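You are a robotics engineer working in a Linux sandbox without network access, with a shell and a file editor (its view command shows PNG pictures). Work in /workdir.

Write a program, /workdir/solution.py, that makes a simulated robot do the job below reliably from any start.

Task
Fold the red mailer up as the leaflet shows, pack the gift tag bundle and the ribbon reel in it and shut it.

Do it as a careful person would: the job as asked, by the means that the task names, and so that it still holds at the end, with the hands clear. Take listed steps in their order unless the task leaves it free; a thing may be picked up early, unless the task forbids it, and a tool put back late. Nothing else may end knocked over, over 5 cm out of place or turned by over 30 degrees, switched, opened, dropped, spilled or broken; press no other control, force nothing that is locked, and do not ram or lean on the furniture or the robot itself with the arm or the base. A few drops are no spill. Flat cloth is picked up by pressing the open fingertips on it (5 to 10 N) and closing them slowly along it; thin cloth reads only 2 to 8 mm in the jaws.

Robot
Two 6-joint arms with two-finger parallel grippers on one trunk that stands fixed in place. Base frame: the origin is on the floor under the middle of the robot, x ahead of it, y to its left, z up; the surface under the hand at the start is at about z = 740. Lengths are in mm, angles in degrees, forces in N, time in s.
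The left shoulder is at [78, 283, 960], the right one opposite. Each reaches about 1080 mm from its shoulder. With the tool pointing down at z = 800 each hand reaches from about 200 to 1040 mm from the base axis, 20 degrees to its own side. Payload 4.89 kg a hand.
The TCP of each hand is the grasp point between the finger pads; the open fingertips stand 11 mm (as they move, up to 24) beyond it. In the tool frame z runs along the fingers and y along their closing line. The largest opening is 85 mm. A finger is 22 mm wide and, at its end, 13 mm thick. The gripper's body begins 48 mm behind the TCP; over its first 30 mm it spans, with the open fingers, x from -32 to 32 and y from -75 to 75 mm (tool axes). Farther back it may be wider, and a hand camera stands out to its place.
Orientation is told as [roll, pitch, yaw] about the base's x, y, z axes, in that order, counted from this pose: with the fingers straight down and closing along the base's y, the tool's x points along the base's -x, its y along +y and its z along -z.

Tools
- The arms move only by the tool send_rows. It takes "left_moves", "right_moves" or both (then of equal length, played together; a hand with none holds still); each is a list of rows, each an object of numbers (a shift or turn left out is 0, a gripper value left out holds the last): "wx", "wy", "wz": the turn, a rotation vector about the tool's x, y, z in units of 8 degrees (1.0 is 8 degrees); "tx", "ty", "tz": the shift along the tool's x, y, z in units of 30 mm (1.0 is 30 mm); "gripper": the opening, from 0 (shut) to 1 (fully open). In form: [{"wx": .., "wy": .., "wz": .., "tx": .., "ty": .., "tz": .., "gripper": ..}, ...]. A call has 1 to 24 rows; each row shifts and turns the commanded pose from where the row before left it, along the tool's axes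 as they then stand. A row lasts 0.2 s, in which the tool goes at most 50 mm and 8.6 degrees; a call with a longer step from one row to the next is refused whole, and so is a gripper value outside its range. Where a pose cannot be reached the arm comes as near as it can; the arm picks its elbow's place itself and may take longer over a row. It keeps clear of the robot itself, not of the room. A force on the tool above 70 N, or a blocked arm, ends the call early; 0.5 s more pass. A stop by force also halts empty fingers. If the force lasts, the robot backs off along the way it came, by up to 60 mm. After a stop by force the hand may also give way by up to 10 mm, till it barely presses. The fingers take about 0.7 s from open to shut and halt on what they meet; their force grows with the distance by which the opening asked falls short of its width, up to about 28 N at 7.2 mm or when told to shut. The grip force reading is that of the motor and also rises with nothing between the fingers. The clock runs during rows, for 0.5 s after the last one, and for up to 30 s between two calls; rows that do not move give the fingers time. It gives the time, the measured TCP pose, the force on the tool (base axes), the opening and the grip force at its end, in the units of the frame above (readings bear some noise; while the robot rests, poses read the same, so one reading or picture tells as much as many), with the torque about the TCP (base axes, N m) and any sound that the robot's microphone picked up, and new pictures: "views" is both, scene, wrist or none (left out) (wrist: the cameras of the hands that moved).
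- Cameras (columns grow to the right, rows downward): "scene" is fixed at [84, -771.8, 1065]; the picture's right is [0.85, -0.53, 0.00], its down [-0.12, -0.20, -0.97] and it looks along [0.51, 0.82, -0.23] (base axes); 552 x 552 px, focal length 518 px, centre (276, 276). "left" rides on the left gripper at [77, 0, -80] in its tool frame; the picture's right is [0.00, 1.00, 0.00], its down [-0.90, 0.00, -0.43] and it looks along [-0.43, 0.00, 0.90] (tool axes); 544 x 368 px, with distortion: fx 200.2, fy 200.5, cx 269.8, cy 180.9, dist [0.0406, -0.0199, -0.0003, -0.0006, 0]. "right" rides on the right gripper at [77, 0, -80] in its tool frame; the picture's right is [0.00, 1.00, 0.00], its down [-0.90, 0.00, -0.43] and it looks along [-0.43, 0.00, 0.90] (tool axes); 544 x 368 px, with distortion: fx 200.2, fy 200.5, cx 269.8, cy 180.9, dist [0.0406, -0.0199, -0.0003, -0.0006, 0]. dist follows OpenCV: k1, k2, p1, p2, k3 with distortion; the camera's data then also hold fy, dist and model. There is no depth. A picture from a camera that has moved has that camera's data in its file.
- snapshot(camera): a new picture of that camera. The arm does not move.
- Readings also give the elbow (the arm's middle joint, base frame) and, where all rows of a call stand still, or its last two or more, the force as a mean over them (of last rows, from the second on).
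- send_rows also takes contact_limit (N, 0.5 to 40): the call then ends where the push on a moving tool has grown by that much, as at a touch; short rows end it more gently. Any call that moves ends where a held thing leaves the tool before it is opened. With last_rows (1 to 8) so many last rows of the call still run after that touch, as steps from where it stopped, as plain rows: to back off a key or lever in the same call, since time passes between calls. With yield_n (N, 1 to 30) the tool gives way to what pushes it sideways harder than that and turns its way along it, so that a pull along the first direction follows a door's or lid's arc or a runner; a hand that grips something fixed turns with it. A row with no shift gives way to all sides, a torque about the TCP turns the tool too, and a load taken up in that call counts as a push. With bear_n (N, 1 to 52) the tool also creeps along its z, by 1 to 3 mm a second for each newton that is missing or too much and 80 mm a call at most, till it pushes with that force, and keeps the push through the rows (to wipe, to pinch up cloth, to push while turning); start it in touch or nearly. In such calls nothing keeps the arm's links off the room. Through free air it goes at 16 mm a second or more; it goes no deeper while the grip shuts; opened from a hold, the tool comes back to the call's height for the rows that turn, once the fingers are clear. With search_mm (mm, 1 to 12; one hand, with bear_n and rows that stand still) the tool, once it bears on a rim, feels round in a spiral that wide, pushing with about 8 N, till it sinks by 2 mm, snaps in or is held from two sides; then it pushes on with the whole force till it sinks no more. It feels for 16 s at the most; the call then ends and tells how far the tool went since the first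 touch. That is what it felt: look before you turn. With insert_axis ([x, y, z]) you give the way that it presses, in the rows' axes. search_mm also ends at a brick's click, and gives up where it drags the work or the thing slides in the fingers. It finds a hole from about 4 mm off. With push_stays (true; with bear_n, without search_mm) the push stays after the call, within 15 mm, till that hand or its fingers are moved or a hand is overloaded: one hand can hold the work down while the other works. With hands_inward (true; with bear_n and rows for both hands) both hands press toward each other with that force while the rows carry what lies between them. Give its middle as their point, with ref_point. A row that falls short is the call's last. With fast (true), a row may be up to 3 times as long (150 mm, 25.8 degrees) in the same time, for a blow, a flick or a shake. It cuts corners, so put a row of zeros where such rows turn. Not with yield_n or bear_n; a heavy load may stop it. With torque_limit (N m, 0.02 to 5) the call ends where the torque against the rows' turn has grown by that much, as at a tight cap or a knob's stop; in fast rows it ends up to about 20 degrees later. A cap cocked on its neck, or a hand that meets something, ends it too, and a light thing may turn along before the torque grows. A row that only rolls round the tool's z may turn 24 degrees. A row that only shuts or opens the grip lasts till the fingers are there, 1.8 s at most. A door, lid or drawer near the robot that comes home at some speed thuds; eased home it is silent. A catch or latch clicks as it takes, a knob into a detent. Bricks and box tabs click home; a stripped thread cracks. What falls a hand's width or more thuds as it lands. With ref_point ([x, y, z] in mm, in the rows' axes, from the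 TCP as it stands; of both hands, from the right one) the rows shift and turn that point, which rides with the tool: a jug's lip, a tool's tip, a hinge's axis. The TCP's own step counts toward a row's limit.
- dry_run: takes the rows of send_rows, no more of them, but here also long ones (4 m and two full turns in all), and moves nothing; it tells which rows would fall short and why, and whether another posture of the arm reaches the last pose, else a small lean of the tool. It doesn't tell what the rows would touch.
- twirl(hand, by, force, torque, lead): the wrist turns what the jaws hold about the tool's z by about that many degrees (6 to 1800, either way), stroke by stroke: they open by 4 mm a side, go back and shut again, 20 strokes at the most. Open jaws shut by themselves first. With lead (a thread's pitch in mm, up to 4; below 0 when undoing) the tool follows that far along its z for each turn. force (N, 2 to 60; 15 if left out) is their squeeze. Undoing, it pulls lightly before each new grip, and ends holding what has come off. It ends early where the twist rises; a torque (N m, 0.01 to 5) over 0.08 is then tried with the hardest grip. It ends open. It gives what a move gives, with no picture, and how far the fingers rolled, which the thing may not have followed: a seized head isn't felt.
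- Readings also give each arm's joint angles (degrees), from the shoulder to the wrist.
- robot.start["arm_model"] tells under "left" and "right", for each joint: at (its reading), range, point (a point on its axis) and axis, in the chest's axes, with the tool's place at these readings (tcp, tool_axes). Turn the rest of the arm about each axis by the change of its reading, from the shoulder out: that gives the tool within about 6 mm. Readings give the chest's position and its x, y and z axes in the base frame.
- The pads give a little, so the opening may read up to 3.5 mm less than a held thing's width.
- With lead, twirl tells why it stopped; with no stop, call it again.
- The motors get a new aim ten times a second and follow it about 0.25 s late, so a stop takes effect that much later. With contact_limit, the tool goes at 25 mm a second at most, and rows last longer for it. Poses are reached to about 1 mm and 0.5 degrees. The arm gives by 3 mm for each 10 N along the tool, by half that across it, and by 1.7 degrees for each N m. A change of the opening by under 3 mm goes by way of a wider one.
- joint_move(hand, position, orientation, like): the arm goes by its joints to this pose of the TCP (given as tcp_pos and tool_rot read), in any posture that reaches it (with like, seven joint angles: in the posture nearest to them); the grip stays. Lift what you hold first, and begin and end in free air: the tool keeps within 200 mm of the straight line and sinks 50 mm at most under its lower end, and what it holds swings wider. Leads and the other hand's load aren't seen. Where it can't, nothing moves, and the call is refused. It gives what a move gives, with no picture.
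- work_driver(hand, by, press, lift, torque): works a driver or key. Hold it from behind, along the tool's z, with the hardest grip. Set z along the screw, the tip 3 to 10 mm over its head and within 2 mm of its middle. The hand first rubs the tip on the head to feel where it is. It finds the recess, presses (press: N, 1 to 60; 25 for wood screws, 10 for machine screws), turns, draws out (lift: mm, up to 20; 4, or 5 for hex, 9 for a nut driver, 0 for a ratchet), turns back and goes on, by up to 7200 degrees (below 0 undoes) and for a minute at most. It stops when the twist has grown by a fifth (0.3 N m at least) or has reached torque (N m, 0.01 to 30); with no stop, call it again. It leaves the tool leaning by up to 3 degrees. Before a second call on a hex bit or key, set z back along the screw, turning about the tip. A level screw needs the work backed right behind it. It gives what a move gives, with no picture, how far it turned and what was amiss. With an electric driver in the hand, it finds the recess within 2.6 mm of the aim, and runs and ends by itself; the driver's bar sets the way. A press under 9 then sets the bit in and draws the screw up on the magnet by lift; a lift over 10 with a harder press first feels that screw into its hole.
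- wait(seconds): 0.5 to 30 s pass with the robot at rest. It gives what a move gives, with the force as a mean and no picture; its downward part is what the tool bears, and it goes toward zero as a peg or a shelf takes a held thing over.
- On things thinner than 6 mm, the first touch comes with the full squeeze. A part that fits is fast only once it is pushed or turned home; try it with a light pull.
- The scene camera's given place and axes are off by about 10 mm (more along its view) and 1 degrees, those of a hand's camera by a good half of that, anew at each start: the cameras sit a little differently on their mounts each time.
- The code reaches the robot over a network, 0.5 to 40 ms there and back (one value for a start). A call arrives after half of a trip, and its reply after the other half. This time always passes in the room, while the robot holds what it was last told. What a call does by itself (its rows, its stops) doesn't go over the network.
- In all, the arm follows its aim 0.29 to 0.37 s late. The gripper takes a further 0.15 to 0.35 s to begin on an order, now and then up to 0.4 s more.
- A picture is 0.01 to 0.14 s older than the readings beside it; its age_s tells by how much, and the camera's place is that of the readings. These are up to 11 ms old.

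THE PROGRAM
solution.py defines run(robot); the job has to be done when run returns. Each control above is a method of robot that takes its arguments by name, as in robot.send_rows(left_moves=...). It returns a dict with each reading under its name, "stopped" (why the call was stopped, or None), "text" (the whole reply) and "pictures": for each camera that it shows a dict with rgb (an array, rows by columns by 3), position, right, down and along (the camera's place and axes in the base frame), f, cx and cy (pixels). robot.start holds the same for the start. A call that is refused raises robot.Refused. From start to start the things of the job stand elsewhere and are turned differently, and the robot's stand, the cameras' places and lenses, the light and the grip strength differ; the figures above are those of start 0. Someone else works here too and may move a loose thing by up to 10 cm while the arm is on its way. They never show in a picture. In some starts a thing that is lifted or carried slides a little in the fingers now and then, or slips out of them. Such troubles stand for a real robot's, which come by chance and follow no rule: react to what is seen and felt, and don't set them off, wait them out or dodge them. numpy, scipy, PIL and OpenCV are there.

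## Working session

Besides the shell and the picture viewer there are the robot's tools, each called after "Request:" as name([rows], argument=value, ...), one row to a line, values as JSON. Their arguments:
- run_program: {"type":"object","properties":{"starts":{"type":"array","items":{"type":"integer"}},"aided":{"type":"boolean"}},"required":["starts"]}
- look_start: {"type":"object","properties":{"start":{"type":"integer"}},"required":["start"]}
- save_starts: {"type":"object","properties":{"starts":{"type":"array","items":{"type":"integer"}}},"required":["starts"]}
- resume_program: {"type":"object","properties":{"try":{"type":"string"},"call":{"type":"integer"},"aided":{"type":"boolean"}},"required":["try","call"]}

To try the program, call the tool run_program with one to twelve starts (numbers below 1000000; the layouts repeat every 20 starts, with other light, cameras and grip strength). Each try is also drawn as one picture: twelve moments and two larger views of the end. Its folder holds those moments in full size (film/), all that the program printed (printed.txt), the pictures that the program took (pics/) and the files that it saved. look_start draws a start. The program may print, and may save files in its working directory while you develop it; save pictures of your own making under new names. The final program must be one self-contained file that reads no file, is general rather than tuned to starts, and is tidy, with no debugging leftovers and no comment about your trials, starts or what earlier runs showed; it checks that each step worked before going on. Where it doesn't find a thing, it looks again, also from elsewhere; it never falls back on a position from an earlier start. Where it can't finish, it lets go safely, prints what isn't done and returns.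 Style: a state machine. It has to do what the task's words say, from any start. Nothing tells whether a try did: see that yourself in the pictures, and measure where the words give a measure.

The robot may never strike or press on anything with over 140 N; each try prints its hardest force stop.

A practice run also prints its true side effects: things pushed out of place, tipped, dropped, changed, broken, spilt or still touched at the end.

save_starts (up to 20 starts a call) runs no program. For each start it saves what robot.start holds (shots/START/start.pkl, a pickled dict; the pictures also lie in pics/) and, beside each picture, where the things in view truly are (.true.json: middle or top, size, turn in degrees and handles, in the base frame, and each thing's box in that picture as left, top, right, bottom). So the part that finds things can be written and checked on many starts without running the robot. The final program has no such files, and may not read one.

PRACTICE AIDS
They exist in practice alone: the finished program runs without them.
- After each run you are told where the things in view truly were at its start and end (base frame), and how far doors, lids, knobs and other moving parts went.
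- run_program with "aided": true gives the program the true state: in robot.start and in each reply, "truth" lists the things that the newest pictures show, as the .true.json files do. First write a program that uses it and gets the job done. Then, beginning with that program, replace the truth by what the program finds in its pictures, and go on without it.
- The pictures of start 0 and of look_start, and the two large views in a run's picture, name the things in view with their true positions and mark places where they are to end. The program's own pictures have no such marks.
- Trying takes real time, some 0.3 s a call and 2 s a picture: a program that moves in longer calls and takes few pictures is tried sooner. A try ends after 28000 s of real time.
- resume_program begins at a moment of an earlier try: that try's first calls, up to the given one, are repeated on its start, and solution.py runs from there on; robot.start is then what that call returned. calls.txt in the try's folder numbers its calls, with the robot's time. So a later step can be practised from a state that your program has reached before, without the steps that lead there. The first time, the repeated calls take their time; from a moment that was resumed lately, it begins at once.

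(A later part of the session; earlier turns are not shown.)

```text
truly, at the start (base frame, mm): red mailer middle [592.0, 114.0, 741.0], turned -73.0 degrees; gift tag bundle middle [399.0, 152.0, 748.0], turned 99.0 degrees; red mailer inside top [595.0, 115.0, 742.0], turned -73.0 degrees; ribbon reel middle [552.0, -259.0, 749.0], turned -157.0 degrees; red mailer right inner wall middle [641.0, -49.0, 741.0], turned to 0.0 degrees (shut 90.0, open 0.0); red mailer right front ear middle [546.0, -4.0, 741.0], turned to -0.0 degrees (shut 90.0, open 0.0); red mailer right wall top middle [632.0, -20.0, 741.0], turned to 0.0 degrees (shut 90.0, open 0.0); red mailer left wall top middle [551.0, 249.0, 741.0], turned to 0.0 degrees (shut 90.0, open 0.0); red mailer left inner wall middle [543.0, 277.0, 741.0], turned to 0.0 degrees (shut 90.0, open 0.0); red mailer left front ear middle [488.0, 188.0, 741.0], turned to 0.0 degrees (shut 90.0, open 0.0); red mailer left outer wall middle [560.0, 219.0, 741.0], turned to -0.0 degrees (shut 90.0, open 0.0); red mailer right outer wall middle [623.0, 9.0, 741.0], turned to 0.0 degrees (shut 90.0, open 0.0); red mailer left back ear middle [637.0, 233.0, 741.0], turned to 0.0 degrees (shut 90.0, open 0.0); red mailer front wall middle [516.0, 91.0, 741.0], turned to -0.0 degrees (shut 90.0, open 0.0); mailer leaflet middle [862.0, -136.0, 873.0], turned -102.0 degrees; red mailer right back ear middle [695.0, 40.0, 741.0], turned to 0.0 degrees (shut 90.0, open 0.0)
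truly, at the end (base frame, mm): red mailer middle [524.0, 130.0, 741.0], turned -73.0 degrees; gift tag bundle middle [399.0, 152.0, 748.0], turned 99.0 degrees; red mailer inside top [528.0, 131.0, 742.0], turned -73.0 degrees; ribbon reel middle [565.0, -282.0, 749.0], turned -156.0 degrees; red mailer right front ear middle [502.0, 18.0, 768.0], turned to -0.3 degrees (shut 90.0, open 0.0); red mailer left lid wing middle [649.0, 266.0, 741.0], turned to 0.0 degrees (shut 90.0, open 0.0); red mailer front wall middle [473.0, 114.0, 769.0], turned to 83.9 degrees (shut 90.0, open 0.0); red mailer right wall top middle [566.0, -4.0, 741.0], turned to -0.0 degrees (shut 90.0, open 0.0); red mailer right outer wall middle [557.0, 25.0, 741.0], turned to 0.1 degrees (shut 90.0, open 0.0); red mailer left back ear middle [569.0, 249.0, 741.0], turned to 0.1 degrees (shut 90.0, open 0.0); red mailer right inner wall middle [575.0, -33.0, 741.0], turned to -0.0 degrees (shut 90.0, open 0.0); red mailer lid middle [675.0, 177.0, 741.0], turned to 0.0 degrees (shut 90.0, open 0.0); red mailer back wall middle [600.0, 153.0, 741.0], turned to -0.1 degrees (shut 90.0, open 0.0); red mailer right back ear middle [628.0, 57.0, 741.0], turned to 0.0 degrees (shut 90.0, open 0.0); red mailer left outer wall middle [492.0, 235.0, 741.0], turned to 0.1 degrees (shut 90.0, open 0.0); red mailer left wall top middle [483.0, 264.0, 741.0], turned to -0.0 degrees (shut 90.0, open 0.0)
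truly, parts that move: red mailer right inner wall turns from 90 (shut) to 0 (open) degrees: 0 at the start, 0 to 0 on the way, -0 at the end; red mailer right front ear turns from 90 (shut) to 0 (open) degrees: -0 at the start, -13.5 to -0 on the way, -0.3 at the end; red mailer right wall top turns from 90 (shut) to 0 (open) degrees: 0 at the start, 0 to 0 on the way, -0 at the end; red mailer left wall top turns from 90 (shut) to 0 (open) degrees: 0 at the start, 0 to 0 on the way, -0 at the end; red mailer left inner wall turns from 90 (shut) to 0 (open) degrees: 0 at the start, 0 to 0 on the way, -0 at the end; red mailer left front ear turns from 90 (shut) to 0 (open) degrees: 0 at the start, -13.5 to 0 on the way, -0.3 at the end; red mailer left outer wall turns from 90 (shut) to 0 (open) degrees: -0 at the start, -0 to 0.1 on the way, 0.1 at the end; red mailer right outer wall turns from 90 (shut) to 0 (open) degrees: 0 at the start, 0 to 0.2 on the way, 0.1 at the end
clear_away bundle: a finger landed on something beside the gift tag bundle
clear_away bundle: a finger landed on something beside the gift tag bundle
clear_away bundle: a finger landed on something beside the gift tag bundle
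clear_away bundle: a finger landed on something beside the gift tag bundle
clear_away bundle: a finger landed on something beside the gift tag bundle
Not done: clear_away bundle and the steps after it.

start 96: the program ran to its end; ended at 862 s after 368 calls; force stops 5, the hardest at 77 N; side effects: none; picture: runs/059_start96/film.png
truly, at the start (base frame, mm): red mailer middle [563.0, -152.0, 741.0], turned -59.0 degrees; gift tag bundle middle [638.0, 242.0, 748.0], turned -118.0 degrees; red mailer inside top [567.0, -150.0, 742.0], turned -59.0 degrees; ribbon reel middle [517.0, -448.0, 749.0], turned -131.0 degrees; red mailer left inner wall middle [475.0, -6.0, 741.0], turned to -0.0 degrees (shut 90.0, open 0.0); red mailer right front ear middle [549.0, -278.0, 741.0], turned to -0.0 degrees (shut 90.0, open 0.0); red mailer left back ear middle [578.0, -25.0, 741.0], turned to 0.0 degrees (shut 90.0, open 0.0); red mailer left lid wing middle [650.0, 11.0, 741.0], turned to 0.0 degrees (shut 90.0, open 0.0); red mailer left wall top middle [490.0, -32.0, 741.0], turned to -0.0 degrees (shut 90.0, open 0.0); red mailer left outer wall middle [506.0, -58.0, 741.0], turned to -0.0 degrees (shut 90.0, open 0.0); red mailer right wall top middle [637.0, -271.0, 741.0], turned to -0.0 degrees (shut 90.0, open 0.0); red mailer right inner wall middle [652.0, -297.0, 741.0], turned to -0.0 degrees (shut 90.0, open 0.0); red mailer right outer wall middle [620.0, -245.0, 741.0], turned to -0.0 degrees (shut 90.0, open 0.0); red mailer front wall middle [496.0, -193.0, 741.0], turned to 0.0 degrees (shut 90.0, open 0.0); red mailer lid middle [698.0, -69.0, 741.0], turned to -0.0 degrees (shut 90.0, open 0.0); red mailer back wall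 middle [631.0, -110.0, 741.0], turned to -0.0 degrees (shut 90.0, open 0.0)
truly, at the end (base frame, mm): red mailer middle [552.0, 31.0, 741.0], turned -93.0 degrees; gift tag bundle middle [656.0, 305.0, 748.0], turned 179.0 degrees; red mailer inside top [556.0, 31.0, 742.0], turned -93.0 degrees; ribbon reel middle [517.0, -448.0, 749.0], turned -131.0 degrees; red mailer right lid wing middle [614.0, -59.0, 849.0], turned to 47.8 degrees (shut 90.0, open 0.0); red mailer right inner wall middle [544.0, -93.0, 815.0], turned to 74.3 degrees (shut 90.0, open 0.0); red mailer tuck flap middle [657.0, 25.0, 915.0], turned to 0.2 degrees (shut 90.0, open 0.0); red mailer right wall top middle [545.0, -78.0, 791.0], turned to -75.0 degrees (shut 90.0, open 0.0); red mailer lid middle [634.0, 26.0, 843.0], turned to -1.2 degrees (shut 90.0, open 0.0); red mailer left lid wing middle [640.0, 120.0, 844.0], turned to 0.3 degrees (shut 90.0, open 0.0); red mailer right back ear middle [584.0, -50.0, 773.0], turned to 88.2 degrees (shut 90.0, open 0.0); red mailer right outer wall middle [546.0, -62.0, 767.0], turned to 62.7 degrees (shut 90.0, open 0.0); red mailer right front ear middle [516.0, -41.0, 769.0], turned to 100.1 degrees (shut 90.0, open 0.0); red mailer back wall middle [611.0, 28.0, 768.0], turned to 73.4 degrees (shut 90.0, open 0.0); red mailer front wall middle [499.0, 35.0, 769.0], turned to 86.4 degrees (shut 90.0, open 0.0); red mailer left back ear middle [594.0, 108.0, 773.0], turned to 89.0 degrees (shut 90.0, open 0.0)
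truly, parts that move: red mailer left inner wall turns from 90 (shut) to 0 (open) degrees: -0 at the start, -0 to 1.2 on the way, 0.8 at the end; red mailer right front ear turns from 90 (shut) to 0 (open) degrees: -0 at the start, -13.5 to 172 on the way, 100.1 at the end; red mailer left back ear turns from 90 (shut) to 0 (open) degrees: 0 at the start, -20 to 152.6 on the way, 89 at the end; red mailer left lid wing turns from 90 (shut) to 0 (open) degrees: 0 at the start, 0 to 0.5 on the way, 0.3 at the end; red mailer left wall top turns from 90 (shut) to 0 (open) degrees: -0 at the start, -1.1 to 1.1 on the way, 0.8 at the end; red mailer left outer wall turns from 90 (shut) to 0 (open) degrees: -0 at the start, -0.2 to 0.7 on the way, 0.2 at the end; red mailer right wall top turns from 90 (shut) to 0 (open) degrees: -0 at the start, -140 to 17.6 on the way, -75 at the end; red mailer right inner wall turns from 90 (shut) to 0 (open) degrees: -0 at the start, -11.2 to 155.9 on the way, 74.3 at the end
clear_away bundle: the gift tag bundle is not where it was
roll_side right: the arm was stopped: stopped in row 12 (right hand): the force on the tool passed its limit at 77 N (the readings are from after the 
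roll_side right: the arm was stopped: stopped in row 11 (right hand): the force on the tool passed its limit at 74 N (the readings are from after the 
roll_side right: the arm was stopped: stopped in row 5 (right hand): the force on the tool passed its limit at 70 N (the readings are from after the s
roll_side right: the arm was stopped: stopped in row 1 (right hand): the force on the tool passed its limit at 71 N (the readings are from after the s
roll_side right: the arm was stopped: stopped in row 8 (right hand): the force on the tool passed its limit at 74 N (the readings are from after the s
Not done: place and the steps after it.

start 97: the program ran to its end; ended at 827 s after 358 calls; force stops 4, the hardest at 77 N; side effects: none; picture: runs/059_start97/film.png
truly, at the start (base frame, mm): red mailer middle [630.0, -1.0, 741.0], turned -81.0 degrees; gift tag bundle middle [768.0, 221.0, 748.0], turned 44.0 degrees; red mailer inside top [634.0, -1.0, 742.0], turned -81.0 degrees; ribbon reel middle [583.0, -249.0, 749.0], turned 157.0 degrees; red mailer left inner wall middle [604.0, 167.0, 741.0], turned to -0.0 degrees (shut 90.0, open 0.0); red mailer left wall top middle [609.0, 137.0, 741.0], turned to -0.0 degrees (shut 90.0, open 0.0); red mailer right inner wall middle [655.0, -170.0, 741.0], turned to -0.0 degrees (shut 90.0, open 0.0); red mailer left outer wall middle [613.0, 107.0, 741.0], turned to -0.0 degrees (shut 90.0, open 0.0); red mailer left front ear middle [538.0, 86.0, 741.0], turned to -0.0 degrees (shut 90.0, open 0.0); red mailer right wall top middle [651.0, -140.0, 741.0], turned to -0.0 degrees (shut 90.0, open 0.0); red mailer left back ear middle [691.0, 110.0, 741.0], turned to 0.0 degrees (shut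 90.0, open 0.0); red mailer right outer wall middle [646.0, -110.0, 741.0], turned to -0.0 degrees (shut 90.0, open 0.0); red mailer right front ear middle [568.0, -112.0, 741.0], turned to -0.0 degrees (shut 90.0, open 0.0); red mailer right back ear middle [722.0, -89.0, 741.0], turned to 0.0 degrees (shut 90.0, open 0.0); red mailer left lid wing middle [773.0, 115.0, 741.0], turned to 0.0 degrees (shut 90.0, open 0.0); red mailer front wall middle [551.0, -13.0, 741.0], turned to 0.0 degrees (shut 90.0, open 0.0)
truly, at the end (base frame, mm): red mailer middle [569.0, -40.0, 764.0], turned -109.0 degrees; gift tag bundle middle [782.0, 240.0, 748.0], turned 0.0 degrees; red mailer inside top [573.0, -41.0, 763.0], turned -109.0 degrees; ribbon reel middle [581.0, -285.0, 749.0], turned 154.0 degrees; red mailer right front ear middle [501.0, -76.0, 813.0], turned to 169.0 degrees (shut 90.0, open 0.0); red mailer left front ear middle [562.0, 51.0, 820.0], turned to 76.5 degrees (shut 90.0, open 0.0); red mailer right inner wall middle [585.0, -55.0, 804.0], turned to 60.3 degrees (shut 90.0, open 0.0); red mailer front wall middle [515.0, -21.0, 812.0], turned to 39.4 degrees (shut 90.0, open 0.0); red mailer right wall top middle [569.0, -70.0, 785.0], turned to -82.6 degrees (shut 90.0, open 0.0); red mailer right outer wall middle [556.0, -93.0, 773.0], turned to 158.4 degrees (shut 90.0, open 0.0); red mailer left inner wall middle [626.0, 121.0, 765.0], turned to 1.0 degrees (shut 90.0, open 0.0); red mailer left wall top middle [616.0, 92.0, 764.0], turned to 0.9 degrees (shut 90.0, open 0.0); red mailer left outer wall middle [605.0, 63.0, 764.0], turned to 0.4 degrees (shut 90.0, open 0.0); red mailer left back ear middle [664.0, 12.0, 763.0], turned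 to 85.3 degrees (shut 90.0, open 0.0); red mailer right back ear middle [618.0, -118.0, 747.0], turned to 165.0 degrees (shut 90.0, open 0.0); red mailer right lid wing middle [685.0, -173.0, 757.0], turned to 47.2 degrees (shut 90.0, open 0.0)
truly, parts that move: red mailer left inner wall turns from 90 (shut) to 0 (open) degrees: -0 at the start, -0 to 1.6 on the way, 1 at the end; red mailer left wall top turns from 90 (shut) to 0 (open) degrees: -0 at the start, -1.1 to 1.2 on the way, 0.9 at the end; red mailer right inner wall turns from 90 (shut) to 0 (open) degrees: -0 at the start, -11.1 to 155.9 on the way, 60.3 at the end; red mailer left outer wall turns from 90 (shut) to 0 (open) degrees: -0 at the start, -1.7 to 0.7 on the way, 0.4 at the end; red mailer left front ear turns from 90 (shut) to 0 (open) degrees: -0 at the start, -10 to 160.7 on the way, 76.5 at the end; red mailer right wall top turns from 90 (shut) to 0 (open) degrees: -0 at the start, -140 to 18.8 on the way, -82.6 at the end; red mailer left back ear turns from 90 (shut) to 0 (open) degrees: 0 at the start, -17.5 to 146.5 on the way, 85.3 at the end; red mailer right outer wall turns from 90 (shut) to 0 (open) degrees: -0 at the start, -0 to 167.6 on the way, 158.4 at the end
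roll_side right: the arm was stopped: stopped in row 9 (right hand): the force on the tool passed its limit at 70 N (the readings are from after the s
roll_side right: the arm was stopped: stopped in row 13 (right hand): the force on the tool passed its limit at 77 N (the readings are from after the 
roll_side right: the arm was stopped: stopped in row 8 (right hand): the force on the tool passed its limit at 73 N (the readings are from after the s
roll_side right: the arm was stopped: stopped in row 5 (right hand): the force on the tool passed its limit at 70 N (the readings are from after the s
Not done: place and the steps after it.

start 63: the program ran to its end; ended at 630 s after 274 calls; force stops 1, the hardest at 77 N; side effects: none; picture: runs/059_start63/film.png
truly, at the start (base frame, mm): red mailer middle [682.0, -58.0, 741.0], turned -132.0 degrees; gift tag bundle middle [642.0, 183.0, 748.0], turned -122.0 degrees; red mailer inside top [685.0, -61.0, 742.0], turned -132.0 degrees; ribbon reel middle [649.0, -303.0, 749.0], turned -177.0 degrees; red mailer left front ear middle [692.0, 68.0, 741.0], turned to -0.0 degrees (shut 90.0, open 0.0); red mailer right inner wall middle [568.0, -185.0, 741.0], turned to -0.0 degrees (shut 90.0, open 0.0); red mailer front wall middle [624.0, -6.0, 741.0], turned to 0.0 degrees (shut 90.0, open 0.0); red mailer left wall top middle [776.0, 46.0, 741.0], turned to -0.0 degrees (shut 90.0, open 0.0); red mailer left inner wall middle [796.0, 68.0, 741.0], turned to -0.0 degrees (shut 90.0, open 0.0); red mailer left outer wall middle [756.0, 23.0, 741.0], turned to -0.0 degrees (shut 90.0, open 0.0); red mailer right wall top middle [588.0, -163.0, 741.0], turned to -0.0 degrees (shut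 90.0, open 0.0); red mailer right back ear middle [673.0, -185.0, 741.0], turned to 0.0 degrees (shut 90.0, open 0.0); red mailer right outer wall middle [609.0, -140.0, 741.0], turned to -0.0 degrees (shut 90.0, open 0.0); red mailer right lid wing middle [738.0, -235.0, 741.0], turned to 0.0 degrees (shut 90.0, open 0.0); red mailer right front ear middle [557.0, -81.0, 741.0], turned to -0.0 degrees (shut 90.0, open 0.0); red mailer left back ear middle [808.0, -36.0, 741.0], turned to 0.0 degrees (shut 90.0, open 0.0)
truly, at the end (base frame, mm): red mailer middle [551.0, -54.0, 741.0], turned -100.0 degrees; gift tag bundle middle [644.0, 296.0, 748.0], turned 180.0 degrees; red mailer inside top [555.0, -55.0, 742.0], turned -100.0 degrees; ribbon reel middle [649.0, -303.0, 749.0], turned -177.0 degrees; red mailer left lid wing middle [714.0, 13.0, 786.0], turned to 0.4 degrees (shut 90.0, open 0.0); red mailer left back ear middle [629.0, 11.0, 772.0], turned to 92.8 degrees (shut 90.0, open 0.0); red mailer right lid wing middle [677.0, -162.0, 801.0], turned to 51.8 degrees (shut 90.0, open 0.0); red mailer right back ear middle [615.0, -122.0, 755.0], turned to 171.6 degrees (shut 90.0, open 0.0); red mailer right outer wall middle [543.0, -106.0, 748.0], turned to 166.8 degrees (shut 90.0, open 0.0); red mailer right wall top middle [547.0, -79.0, 756.0], turned to -66.1 degrees (shut 90.0, open 0.0); red mailer right front ear middle [470.0, -98.0, 756.0], turned to 172.0 degrees (shut 90.0, open 0.0); red mailer left wall top middle [575.0, 84.0, 741.0], turned to -0.7 degrees (shut 90.0, open 0.0); red mailer right inner wall middle [552.0, -52.0, 767.0], turned to 62.7 degrees (shut 90.0, open 0.0); red mailer left inner wall middle [580.0, 114.0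, 741.0], turned to 0.7 degrees (shut 90.0, open 0.0); red mailer left outer wall middle [570.0, 54.0, 741.0], turned to 0.1 degrees (shut 90.0, open 0.0); red mailer lid middle [697.0, -79.0, 786.0], turned to -0.8 degrees (shut 90.0, open 0.0)
truly, parts that move: red mailer left front ear turns from 90 (shut) to 0 (open) degrees: -0 at the start, -12.3 to 151.6 on the way, 71.6 at the end; red mailer right inner wall turns from 90 (shut) to 0 (open) degrees: -0 at the start, -20.8 to 156 on the way, 62.7 at the end; red mailer front wall turns from 90 (shut) to 0 (open) degrees: 0 at the start, 0 to 147 on the way, 27.6 at the end; red mailer left wall top turns from 90 (shut) to 0 (open) degrees: -0 at the start, -1.1 to 0.2 on the way, -0.7 at the end; red mailer left inner wall turns from 90 (shut) to 0 (open) degrees: -0 at the start, -0 to 1.6 on the way, 0.7 at the end; red mailer left outer wall turns from 90 (shut) to 0 (open) degrees: -0 at the start, -1.8 to 0.4 on the way, 0.1 at the end; red mailer right wall top turns from 90 (shut) to 0 (open) degrees: -0 at the start, -140 to 17.8 on the way, -66.1 at the end; red mailer right back ear turns from 90 (shut) to 0 (open) degrees: 0 at the start, -17.6 to 172.1 on the way, 171.6 at the end
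roll_side right: the arm was stopped: stopped in row 12 (right hand): the force on the tool passed its limit at 77 N (the readings are from after the 
place: the card is not between the fingers
place: the card is not between the fingers
place: the card is not between the fingers
Not done: place and the steps after it.

start 73: the program ran to its end; ended at 816 s after 335 calls; force stops 5, the hardest at 78 N; side effects: none; picture: runs/059_start73/film.png
truly, at the start (base frame, mm): red mailer middle [589.0, -82.0, 741.0], turned -153.0 degrees; gift tag bundle middle [493.0, 79.0, 748.0], turned -149.0 degrees; red mailer inside top [591.0, -85.0, 742.0], turned -153.0 degrees; ribbon reel middle [558.0, -414.0, 749.0], turned 150.0 degrees; red mailer left front ear middle [644.0, 33.0, 741.0], turned to -0.0 degrees (shut 90.0, open 0.0); red mailer tuck flap middle [694.0, -290.0, 741.0], turned to -0.0 degrees (shut 90.0, open 0.0); mailer leaflet middle [888.0, 18.0, 873.0], turned -77.0 degrees; red mailer left inner wall middle [741.0, -5.0, 741.0], turned to -0.0 degrees (shut 90.0, open 0.0); red mailer right lid wing middle [577.0, -266.0, 741.0], turned to 0.0 degrees (shut 90.0, open 0.0); red mailer left wall top middle [715.0, -18.0, 741.0], turned to -0.0 degrees (shut 90.0, open 0.0); red mailer left outer wall middle [687.0, -32.0, 741.0], turned to -0.0 degrees (shut 90.0, open 0.0); red mailer front wall middle [554.0, -11.0, 741.0], turned to 0.0 degrees (shut 90.0, open 0.0); red mailer lid middle [660.0, -223.0, 741.0], turned to -0.0 degrees (shut 90.0, open 0.0); snow card middle [658.0, -690.0, 796.0], turned -90.0 degrees; village card middle [610.0, -690.0, 796.0], turned -90.0 degrees; mountain card middle [706.0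, -690.0, 796.0], turned -90.0 degrees
truly, at the end (base frame, mm): red mailer middle [450.0, 27.0, 741.0], turned -97.0 degrees; gift tag bundle middle [492.0, 296.0, 748.0], turned -180.0 degrees; red mailer inside top [454.0, 27.0, 742.0], turned -97.0 degrees; ribbon reel middle [558.0, -414.0, 749.0], turned 150.0 degrees; red mailer left lid wing middle [544.0, 110.0, 844.0], turned to 0.4 degrees (shut 90.0, open 0.0); red mailer tuck flap middle [555.0, 15.0, 915.0], turned to 0.2 degrees (shut 90.0, open 0.0); red mailer right lid wing middle [510.0, -70.0, 848.0], turned to 37.7 degrees (shut 90.0, open 0.0); red mailer right inner wall middle [436.0, -96.0, 816.0], turned to 71.0 degrees (shut 90.0, open 0.0); red mailer lid middle [532.0, 17.0, 843.0], turned to -0.5 degrees (shut 90.0, open 0.0); red mailer right wall top middle [438.0, -81.0, 791.0], turned to -71.6 degrees (shut 90.0, open 0.0); red mailer right back ear middle [479.0, -55.0, 773.0], turned to 89.6 degrees (shut 90.0, open 0.0); red mailer left back ear middle [497.0, 100.0, 773.0], turned to 91.4 degrees (shut 90.0, open 0.0); red mailer right outer wall middle [439.0, -66.0, 767.0], turned to 63.1 degrees (shut 90.0, open 0.0); red mailer right front ear middle [411.0, -42.0, 769.0], turned to 103.1 degrees (shut 90.0, open 0.0); red mailer left front ear middle [429.0, 107.0, 769.0], turned to 92.8 degrees (shut 90.0, open 0.0); red mailer back wall middle [509.0, 20.0, 768.0], turned to 73.0 degrees (shut 90.0, open 0.0)
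truly, parts that move: red mailer left front ear turns from 90 (shut) to 0 (open) degrees: -0 at the start, -10.5 to 159.9 on the way, 92.8 at the end; red mailer tuck flap turns from 90 (shut) to 0 (open) degrees: -0 at the start, -0 to 0.3 on the way, 0.2 at the end; red mailer left inner wall turns from 90 (shut) to 0 (open) degrees: -0 at the start, -0 to 1.9 on the way, 0.5 at the end; red mailer right lid wing turns from 90 (shut) to 0 (open) degrees: 0 at the start, 0 to 77.4 on the way, 37.7 at the end; red mailer left wall top turns from 90 (shut) to 0 (open) degrees: -0 at the start, -1.1 to 1.2 on the way, -0.4 at the end; red mailer left outer wall turns from 90 (shut) to 0 (open) degrees: -0 at the start, -3 to 0.6 on the way, 0.2 at the end; red mailer front wall turns from 90 (shut) to 0 (open) degrees: 0 at the start, 0 to 146.1 on the way, 86.3 at the end; red mailer lid turns from 90 (shut) to 0 (open) degrees: -0 at the start, -1.4 to 9.9 on the way, -0.5 at the end
roll_side right: the arm was stopped: stopped in row 12 (right hand): the force on the tool passed its limit at 78 N (the readings are from after the 
roll_side right: the arm was stopped: stopped in row 12 (right hand): the force on the tool passed its limit at 71 N (the readings are from after the 
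roll_side right: the arm was stopped: stopped in row 11 (right hand): the force on the tool passed its limit at 71 N (the readings are from after the 
roll_side right: the arm was stopped: stopped in row 13 (right hand): the force on the tool passed its limit at 71 N (the readings are from after the 
roll_side right: the arm was stopped: stopped in row 10 (right hand): the force on the tool passed its limit at 70 N (the readings are from after the 
Not done: roll_side right and the steps after it.
```

```bash
cd /workdir; ./S 059_start91 | head -30; diff <(sed -n '/def crease_inner/,/def on_outside/p' my/src_057/d_job.py) <(sed -n '/def crease_inner/,/def on_outside/p' src/d_job.py)
```

```text
--- runs/059_start91
survey@0 clear_away bundle@12 fold_front@25 place@42 raise_wing@54 fold_back@69 fold_ears_r@93 fold_ears_l@112 roll_side_r@131 !! roll_side right: the arm was stopped: stopped in row 11 (right hand): the force on the tool passed its limit at 74 N (the readings are from after the stop); the commanded pose is now the measured one recover@161 place@173 roll_side_r@187 !! roll_side right: the arm was stopped: stopped in row 8 (right hand): the force on the tool passed its limit at 73 N (the readings are from after the stop); the commanded pose is now the measured one recover@201 place@213 roll_side_r@227 !! roll_side right: the arm was stopped: stopped in row 13 (right hand): the force on the tool passed its limit at 70 N (the readings are from after the stop); the commanded pose is now the measured one recover@240 place@253 roll_side_r@267 !! roll_side right: the arm was stopped: stopped in

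42,43c42,43
<         self.arms.go({hand: self.astride(hand, SIDE_X + 1, 48, 38, 50)}, step=5, hold=3)
<         stages = (48, 20, 46), (48, 8, 42), (44, 0, 38), (36, 0, 32), (30, 0, 24), (27, 0, 17), (26, 0, 10)
---
>         self.arms.go({hand: [self.astride(hand, SIDE_X + 1, 48, 38, opening) for opening in (68, 51, 36)]}, step=4, hold=3)
>         stages = (48, 20, 36), (48, 8, 36), (44, 0, 36), (36, 0, 32), (30, 0, 24), (27, 0, 17), (26, 0, 10)
44a45,46
>         if self.arms.opening(hand) > 22:
>             raise Trouble("the inner wall has not come down")
57,58c59,61
<         for _ in range(12):
<             if "click" in arms.sounds or arms.force(hand)[2] > 48:
---
>         for _ in range(15):
>             push = arms.force(hand)[2]
>             if "click" in arms.sounds or push > 58:
60,64c63,77
<             arms.go({hand: raised(arms.aim[hand], -5 if arms.force(hand)[2] < 18 else -2.5)}, step=2.5, hold=3)
<         arms.go({hand: along(32, 20, 45)._replace(opening=5)}, step=5)
<         arms.grip(hand, 26)
<         arms.go({hand: backed(arms.aim[hand], 70), OTHER[hand]: backed(arms.aim[OTHER[hand]], 50)})
<         return "click" in arms.sounds
---
>             arms.go({hand: raised(arms.aim[hand], -5 if push < 12 else -2.5)}, step=2.5, hold=3)
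>         clicked, eased = "click" in arms.sounds, along(32, 20, 45)._replace(opening=5)
>         arms.go({hand: eased}, step=5)
>         arms.grip(hand, 26 if clicked else WIDEST)
>         away = backed(arms.aim[hand], 70) if clicked else raised(arms.aim[hand], 90)
>         arms.go({hand: away, OTHER[hand]: backed(arms.aim[OTHER[hand]], 50)})
>         return clicked
> 
>     def right_back(self):
>         """Tips the back wall upright by the flap, so that its ears sink out of the side walls' way."""
>         behind, ahead = (self.touching("flap", FLAP_Y + 30, {"back": back, "lid": lid}) for back, lid in ((64, 0), (91, 3)))
>         self.travel({"right": behind})
>         self.expect({"back": 87, "lid": 2})
>         self.arms.go({"right": ahead}, step=15, hold=8)
>         self.arms.go({"right": behind}, step=15)
73a87,88
>         if not self.locked:
>             self.right_back()
```

```bash
cd /workdir; ./L 059_start91 140 161 | cut -c1-260
```

```text
#140 356s pry<raise_panel R(214,-34,23.2)o0
#141 359s feel<pry R(214,-32,-0.5)o0 STOP
#142 360s pry<raise_panel R(209,-31,-0.4)o0 F(3.5,0.5,0.1)
#143 362s pry<raise_panel R(212,-31,-0.4)o0
#144 365s pry<raise_panel R(196,-33,36.0)o0 F(5.5,0.7,3.2) RT=14 RI=25
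#145 366s pry<raise_panel R(212,-34,17.1)o0 RT=-0 RI=7
#146 371s raise_panel<crease_inner R(113,-32,7.8)o0 F(-0.4,0.3,1.3) RT=17 RI=156
#147 373s raise_panel<crease_inner R(113,-32,7.8)o0 F(-0.3,-0.1,1.6)
#148 375s crease_inner<roll_side R(181,-33,75.7)o0 RT=6 RI=87
#149 379s travel<lift_outer R(141,-14,27.2)o36
#150 380s grip<shut_on_card R(140,-14,26.0)o2 RI=90
#151 385s lift_outer<roll_side R(129,-12,51.0)o2 RO=25 RI=79
#152 386s grip<let_go R(129,-13,51.8)o30
#153 387s let_go<lift_outer R(115,-11,94.4)o30 F(0.1,1.2,1.2)
#154 390s travel<right_back R(15,149,168.9)o24
#155 394s right_back<roll_side R(13,49,189.0)o24 back=92
#156 396s right_back<roll_side R(13,140,170.3)o24 back=89
#157 400s travel<turn_side_in R(141,-9,37.5)o85 RO=23
#158 403s turn_side_in<roll_side R(50,-7,75.2)o85 F(2.4,0.5,2.8) back=72 RO=87 RT=-7 RI=8 lid=-1 RW=74
#159 406s turn_side_in<roll_side R(68,-7,57.3)o37 RT=-2 RI=-11 RW=35
#160 411s turn_side_in<roll_side R(76,-5,38.1)o10 F(0.6,-4.1,32.0) RO=99 RBE=120 RT=-140 RFE=165 RI=129
#161 414s click_tab<roll_side R(72,35,58.3)o10 F(0.0,-2.6,10.7) STOP:stopped in row 11 (right hand): the force on the tool passed its limit at 74 N (the readings are from after th RO=102 front=84 RBE=
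!! roll_side right: the arm was stopped: stopped in row 11 (right hand): the force on the tool passed its limit at 74 N (the readings are from after the stop); the commanded pose is now the measured o
== recover at call 161
```

```bash
cd /workdir; ./S 058_start91 | cut -c1-600; cat L; grep -n "def " my/dev.py
```

```text
--- runs/058_start91
survey@0 clear_away bundle@12 fold_front@25 place@42 raise_wing@54 fold_back@69 fold_ears_r@93 fold_ears_l@112 roll_side_r@131 roll_side_l@180 pack reel@221 place@252 pack bundle@265 fold_wing_r@283 fold_wing_l@300 crease_flap@316 lower_lid@329 tuck_flap@335 tuck_flap@341 crease_flap@347 !! crease_flap: the card is not between the fingers recover@349 tuck_flap@362 tuck_flap@373 crease_flap@379 !! crease_flap: the card is not between the fingers recover@381 tuck_flap@394 !! Not done: tuck_flap and the steps after it. TRUE LI=93 LW=92 LBE=90 LT=86 LO=90 back=91 RO=90 front=86 RBE=90 RT=86 RFE=89

#!/bin/bash
# L RUN_startN [first call] [last call]: print part of the log
d=$(ls -d runs/${1}* | tail -1); awk -v a=${2:-0} -v b=${3:-99999} '{if (match($0,/^#[0-9]+/)) n=substr($0,2,RLENGTH-1)+0} n>=a && n<=b' $d/log.txt | cut -c1-200
8:def note(*a): _LINES.append(' '.join(map(str, a)))
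11:def print(*a): note('!!', *a); builtins.print(str(a[0])[:150])
16:def _ab(n):
27:    def __init__(s, robot, n=0):
32:    def take(s, rd):
59:    def news(s):
69:    def __getattr__(s, name):
70:        def call(**k):
97:def diff(job):
109:def locate(self, views, creases=()):
120:def find_item(views, name, *a):
126:def pack_job(job):
133:def init(self, p):
147:def step_(job, *state):
160:def run(robot):
```

```bash
cd /workdir; ./L 058_start91 131 221 | cut -c1-200 | grep -vE "pry|inspect|views"
```

```text
#132 343s travel<approach L(-65,-55,75.0)o35
   locate #134 moved 0.3 share 0.99 0.00 err(0.3,-0.5,-0.3) 
#135 346s approach<pinch L(-40,-55,32.2)o35
#136 347s grip<shut_on_card L(-40,-53,31.1)o2 M[411, 1, 741, -90, 0]
#137 350s travel<right_back R(14,146,167.4)o24
#138 354s right_back<roll_side R(10,47,187.7)o24 back=92 lid=3
#139 356s right_back<roll_side R(12,146,169.7)o24 F(-1.3,-0.6,0.0) back=89 lid=2
#140 360s travel<crease_inner R(214,-32,46.7)o0
   locate #142 moved 1.9 share 0.99 0.00 err(0.1,0.2,-0.6) 
#150 379s raise_panel<crease_inner R(113,-31,8.6)o0 F(1.0,0.2,1.3) RT=16 RI=156
#151 381s raise_panel<crease_inner R(113,-31,8.6)o0
#152 383s crease_inner<roll_side R(179,-32,74.6)o0 RT=4 RI=87
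#153 387s travel<lift_outer R(140,-12,29.8)o36 F(-0.8,-0.3,4.5) back=84 RW=22
#154 389s grip<shut_on_card R(140,-12,28.0)o2 F(-0.1,-0.5,5.8) RI=90
#155 393s lift_outer<roll_side R(129,-10,50.3)o2 F(1.8,0.6,1.0) back=78 RO=22 RI=83 RW=28
#156 394s grip<let_go R(129,-13,51.1)o30
#157 395s let_go<lift_outer R(114,-14,95.4)o30
#158 399s travel<turn_side_in R(143,-8,34.6)o85 RO=19
#159 402s turn_side_in<roll_side R(48,-4,74.6)o85 RO=89
#160 405s turn_side_in<roll_side R(67,-4,59.4)o36
#161 410s turn_side_in<roll_side R(76,-4,29.6)o11 F(0.2,0.1,8.0) RT=43 RI=127
#162 411s click_tab<roll_side R(77,2,26.9)o11 F(0.8,0.4,-1.0) STOP:stopped in row 5 (right hand): the held thing left the tool; the commanded pose is now the measured one M[412, 1, 743, -90, 1]
#163 414s click_tab<roll_side R(77,28,22.9)o10 F(-2.4,-0.7,1.8) front=85 RT=48 M[413, 0, 741, -90, 0]
#164 416s grip<click_tab L(-43,-54,32.8)o35
#165 419s click_tab<roll_side R(78,28,21.4)o6 back=80 RT=53
#166 420s click_tab<roll_side R(79,27,18.4)o8 F(1.0,0.1,6.3) STOP:stopped in row 5 (right hand): the held thing left the tool; the commanded pose is now the measured one RT=51
#167 421s click_tab<roll_side R(79,28,18.2)o7 F(0.0,0.0,4.3) RT=53
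#168 422s click_tab<roll_side R(79,28,17.8)o7 F(1.0,1.0,16.4) RT=54 RI=125
#169 424s click_tab<roll_side R(79,28,17.6)o7 F(2.1,1.3,19.8)
#170 425s click_tab<roll_side R(79,28,17.0)o7 F(2.7,-1.3,27.6) RT=58 RFE=90 RI=122
#171 427s click_tab<roll_side R(79,26,16.1)o7 F(2.9,-0.7,33.3) RT=66 RI=114
#172 428s click_tab<roll_side R(79,26,15.2)o7 F(2.9,2.8,39.9) back=82 RT=71 RI=109
#173 430s click_tab<roll_side R(79,25,13.7)o7 F(3.4,1.9,44.1) RT=84 RI=96
#174 431s click_tab<roll_side R(79,26,13.3)o7 F(5.0,-0.1,50.1) [heard: click] RT=88 RI=93
#175 433s click_tab<roll_side R(79,25,21.9)o7 back=83 M[415, 1, 748, -89, 2]
#176 434s grip<click_tab R(78,25,22.3)o26 M[415, 0, 741, -89, 0]
#177 435s click_tab<roll_side L(-65,-58,73.8)o35 R(76,-26,71.3)o26 F(-0.3,0.0,1.3)
   locate #180 moved 7.0 share 0.98 0.00 err(0.0,-0.9,0.4) RT:92/87 RW:23/28
== roll_side left at call 180
#181 444s travel<approach R(66,-57,76.1)o35
   locate #183 moved 0.4 share 0.99 0.00 err(0.2,-1.2,0.4) RW:23/28
#184 446s approach<pinch R(41,-54,30.7)o35
#185 448s grip<shut_on_card R(38,-54,29.8)o2
#186 451s travel<crease_inner L(-218,-28,44.6)o0
   locate #188 moved 0.4 share 0.99 0.00 err(-0.3,-0.6,-0.6) RW:23/28
#196 469s raise_panel<crease_inner L(-114,-29,7.5)o0 F(-0.3,0.4,1.2) LI=156 LT=17
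#197 471s raise_panel<crease_inner L(-114,-29,7.5)o0 F(0.1,0.8,1.6)
#198 473s crease_inner<roll_side L(-182,-29,74.9)o0 LI=87 LT=5
#199 477s travel<lift_outer L(-140,-10,28.1)o36
#200 479s grip<shut_on_card L(-140,-10,26.8)o2 LI=89
#201 483s lift_outer<roll_side L(-129,-11,50.7)o2 LI=80 LO=24
#202 485s grip<let_go L(-130,-12,51.5)o30
#203 486s let_go<lift_outer L(-116,-13,94.3)o30
#204 489s travel<turn_side_in L(-144,-3,36.5)o85 LO=20
#205 492s turn_side_in<roll_side L(-47,-6,73.4)o85 LBE=90 LO=90
#206 495s turn_side_in<roll_side L(-66,-5,57.6)o36 LBE=91
#207 500s turn_side_in<roll_side L(-77,-6,26.8)o10 F(-2.1,0.7,5.2) LI=130 LT=42 LFE=90 M[414, -2, 741, -89, 0]
#208 502s click_tab<roll_side L(-76,-2,24.6)o11 F(-1.5,1.5,-2.3) STOP:stopped in row 4 (left hand): the held thing left the tool; the commanded pose is now the measured one M[414, 0, 742, -88, 0]
#209 504s click_tab<roll_side L(-77,31,22.3)o10 F(1.7,-0.3,1.4) LT=47
#210 506s grip<click_tab R(40,-55,30.7)o35 LI=127 M[416, 1, 741, -88, 0]
#211 509s click_tab<roll_side L(-78,30,21.9)o6 STOP:stopped in row 7 (left hand): the held thing left the tool; the commanded pose is now the measured one LT=53 M[414, 0, 742, -89, 0]
#212 510s click_tab<roll_side L(-78,30,20.6)o6 LI=125
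#213 511s click_tab<roll_side L(-79,30,18.8)o6 F(-0.7,-0.1,9.5) LT=55
#214 513s click_tab<roll_side L(-79,30,16.1)o6 F(-1.0,-2.2,17.2) LI=98 LBE=89 LT=82
#215 514s click_tab<roll_side L(-79,30,15.6)o6 F(-0.1,-1.5,21.0) [heard: click] LI=92 LT=88
#216 516s click_tab<roll_side L(-79,30,19.5)o6 M[416, 0, 744, -89, 1]
#217 517s grip<click_tab L(-78,31,19.9)o26 M[416, 0, 741, -88, 0]
#218 518s click_tab<roll_side L(-77,-19,68.4)o26 R(61,-58,76.2)o35
   locate #221 moved 1.9 share 0.98 0.00 err(0.2,-0.7,-0.7) LBE:85/89 LT:96/87 RW:23/28
== pack reel at call 221
```

```bash
cd /workdir; ./S 059_start95 | cut -c1-900; ./L 059_start95 12 75 | grep -vE "pry|views" | cut -c1-170; ./S 058_start95 | cut -c1-300
```

```text
--- runs/059_start95
survey@0 fold_front@12 free_mailer@29 clear_away reel@50 clear_away bundle@64 !! clear_away bundle: a finger landed on something beside the gift tag bundle recover@70 clear_away bundle@81 !! clear_away bundle: a finger landed on something beside the gift tag bundle recover@87 clear_away bundle@98 !! clear_away bundle: a finger landed on something beside the gift tag bundle recover@104 clear_away bundle@115 !! clear_away bundle: a finger landed on something beside the gift tag bundle recover@121 clear_away bundle@132 !! clear_away bundle: a finger landed on something beside the gift tag bundle recover@138 !! Not done: clear_away bundle and the steps after it. TRUE front=84 

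#13 19s travel<fold_front L(-30,35,9.8)o0 R(19,-123,46.1)o0
#14 20s press<fold_front L(-30,35,6.3)o0 F(-2.2,-5.9,23.0)
   locate #16 moved 0.4 share 0.99 0.00 err(-0.3,0.4,-0.2) 
#23 37s raise_panel<fold_front R(19,-32,23.8)o0 F(0.3,-7.7,2.7) RFE=-9 LFE=-9 front=144 M[594, 114, 741, -73, 0]
#24 49s wait<fold_front L(-30,35,6.3)o0 F(-1.6,-2.0,29.3) R(19,-31,23.7)o0 F(-0.0,-4.3,2.1) RFE=-14 LFE=-14
#25 51s fold_front R(19,-89,44.4)o0 RFE=-0 LFE=-0 front=86
#26 53s ease_off<travel L(-31,35,15.1)o0
#27 55s travel<inspect L(-90,118,129.8)o85 R(120,-39,130.5)o85
   locate #29 moved 3.0 share 0.99 0.00 err(0.6,0.2,0.3) 
== free_mailer at call 29
#30 61s travel<free_mailer L(105,178,12.4)o0
#31 65s travel<approach R(28,-53,54.6)o35
   locate #33 moved 2.0 share 1.00 0.00 err(-1.2,0.7,0.2) 
#34 68s approach<pinch R(10,-51,9.2)o35
#35 69s grip<shut_on_card R(9,-52,8.2)o2
#36 71s free_mailer R(9,-51,8.2)o2 M[582, 118, 741, -73, 0]
#37 72s free_mailer R(9,-51,8.2)o2 M[570, 120, 741, -73, 0]
#38 74s free_mailer R(9,-52,8.2)o2 M[558, 123, 741, -73, 0]
#39 76s free_mailer R(9,-52,8.3)o2 M[547, 126, 741, -73, 0]
#40 77s free_mailer R(9,-51,8.0)o2 M[535, 128, 741, -73, 0]
#41 79s free_mailer R(9,-51,8.1)o2 M[524, 130, 741, -73, 0]
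#42 80s free_mailer R(9,-51,8.1)o2
#43 81s grip<let_go R(9,-51,9.2)o35
#44 82s let_go<free_mailer R(27,-55,56.1)o35
#45 86s travel<overview L(-69,-15,328.9)o85 R(297,-126,329.8)o85
#48 89s travel<overview L(-12,103,330.4)o85 R(315,4,330.8)o85
   locate #50 moved 8.4 share 0.99 0.00 err(-0.6,-0.1,0.3) 
   find reel [ 552. -259.] -90 err [0. 0.] False
   find bundle [399. 152.] -171 err [0. 0.] 0
   table 342.0 [[733.0, -328.0], [808.0, 56.0]] err(-0.6,-0.1,0.3)  {'left': array([  2.5,   3.3, -10.9,  -0.5,   0. ,   0.5]), 'right': array([-0.4, -5. , -0.4, -0.1,  0
== clear_away reel at call 50
#51 94s travel<stand_aside L(-215,-24,180.2)o85
#52 97s travel<sight R(395,-40,108.5)o85
   find reel [ 551.5 -258. ] -90 err [-0.5  1. ] False
#54 99s pick<clear_away R(378,-88,45.5)o78
   find reel [ 550.5 -257.5] -90 err [-1.5  1.5] False
#56 101s pick<clear_away R(377,-87,14.4)o78
#57 103s grip<pick R(378,-86,7.6)o52 REEL[552, -256, 749, -156, 0]
#58 105s travel<carry R(402,-80,94.8)o52 REEL[565, -278, 836, -156, 0]
#59 110s set_down<clear_away R(405,-79,22.8)o52 REEL[566, -281, 764, -156, 0]
#60 112s set_down<clear_away R(406,-80,7.4)o52 STOP REEL[566, -282, 749, -156, 0]
#61 114s set_down<clear_away R(406,-80,8.7)o58
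#62 115s set_down<clear_away R(405,-80,89.1)o58
#63 117s travel<sight R(419,-33,110.5)o85
   find reel [ 565.  -280.5] -90 err [0.  1.5] False
== clear_away bundle at call 64
#65 120s travel<stand_aside R(414,-216,178.7)o85
#66 124s travel<sight L(-8,-119,109.7)o85
   find bundle [400. 153.] -171 err [1. 1.] 0
#68 127s pick<clear_away L(-76,-108,42.2)o70
   find bundle [399.  153.5] -171 err [0.  1.5] 0
#70 129s pick<clear_away L(-76,-109,15.4)o70 F(0.7,-0.8,2.0) STOP
!! clear_away bundle: a finger landed on something beside the gift tag bundle
== recover at call 70
#71 132s withdraw<recover L(-76,-108,244.5)o70 F(0.7,-1.2,-0.3)
#72 133s withdraw<recover R(414,-216,245.4)o85
#73 137s travel<overview L(-67,-11,328.6)o85 R(296,-126,329.8)o85
--- runs/058_start95
survey@0 clear_away reel@12 clear_away bundle@25 fold_front@38 free_mailer@55 place@76 raise_wing@88 fold_back@103 fold_ears_r@127 fold_ears_l@146 roll_side_r@165 roll_side_l@212 pack reel@251 pack bundle@275 fold_wing_r@294 fold_wing_l@311 crease_flap@327 lower_lid@340 tuck_flap@346 tuck_flap@352 c
```

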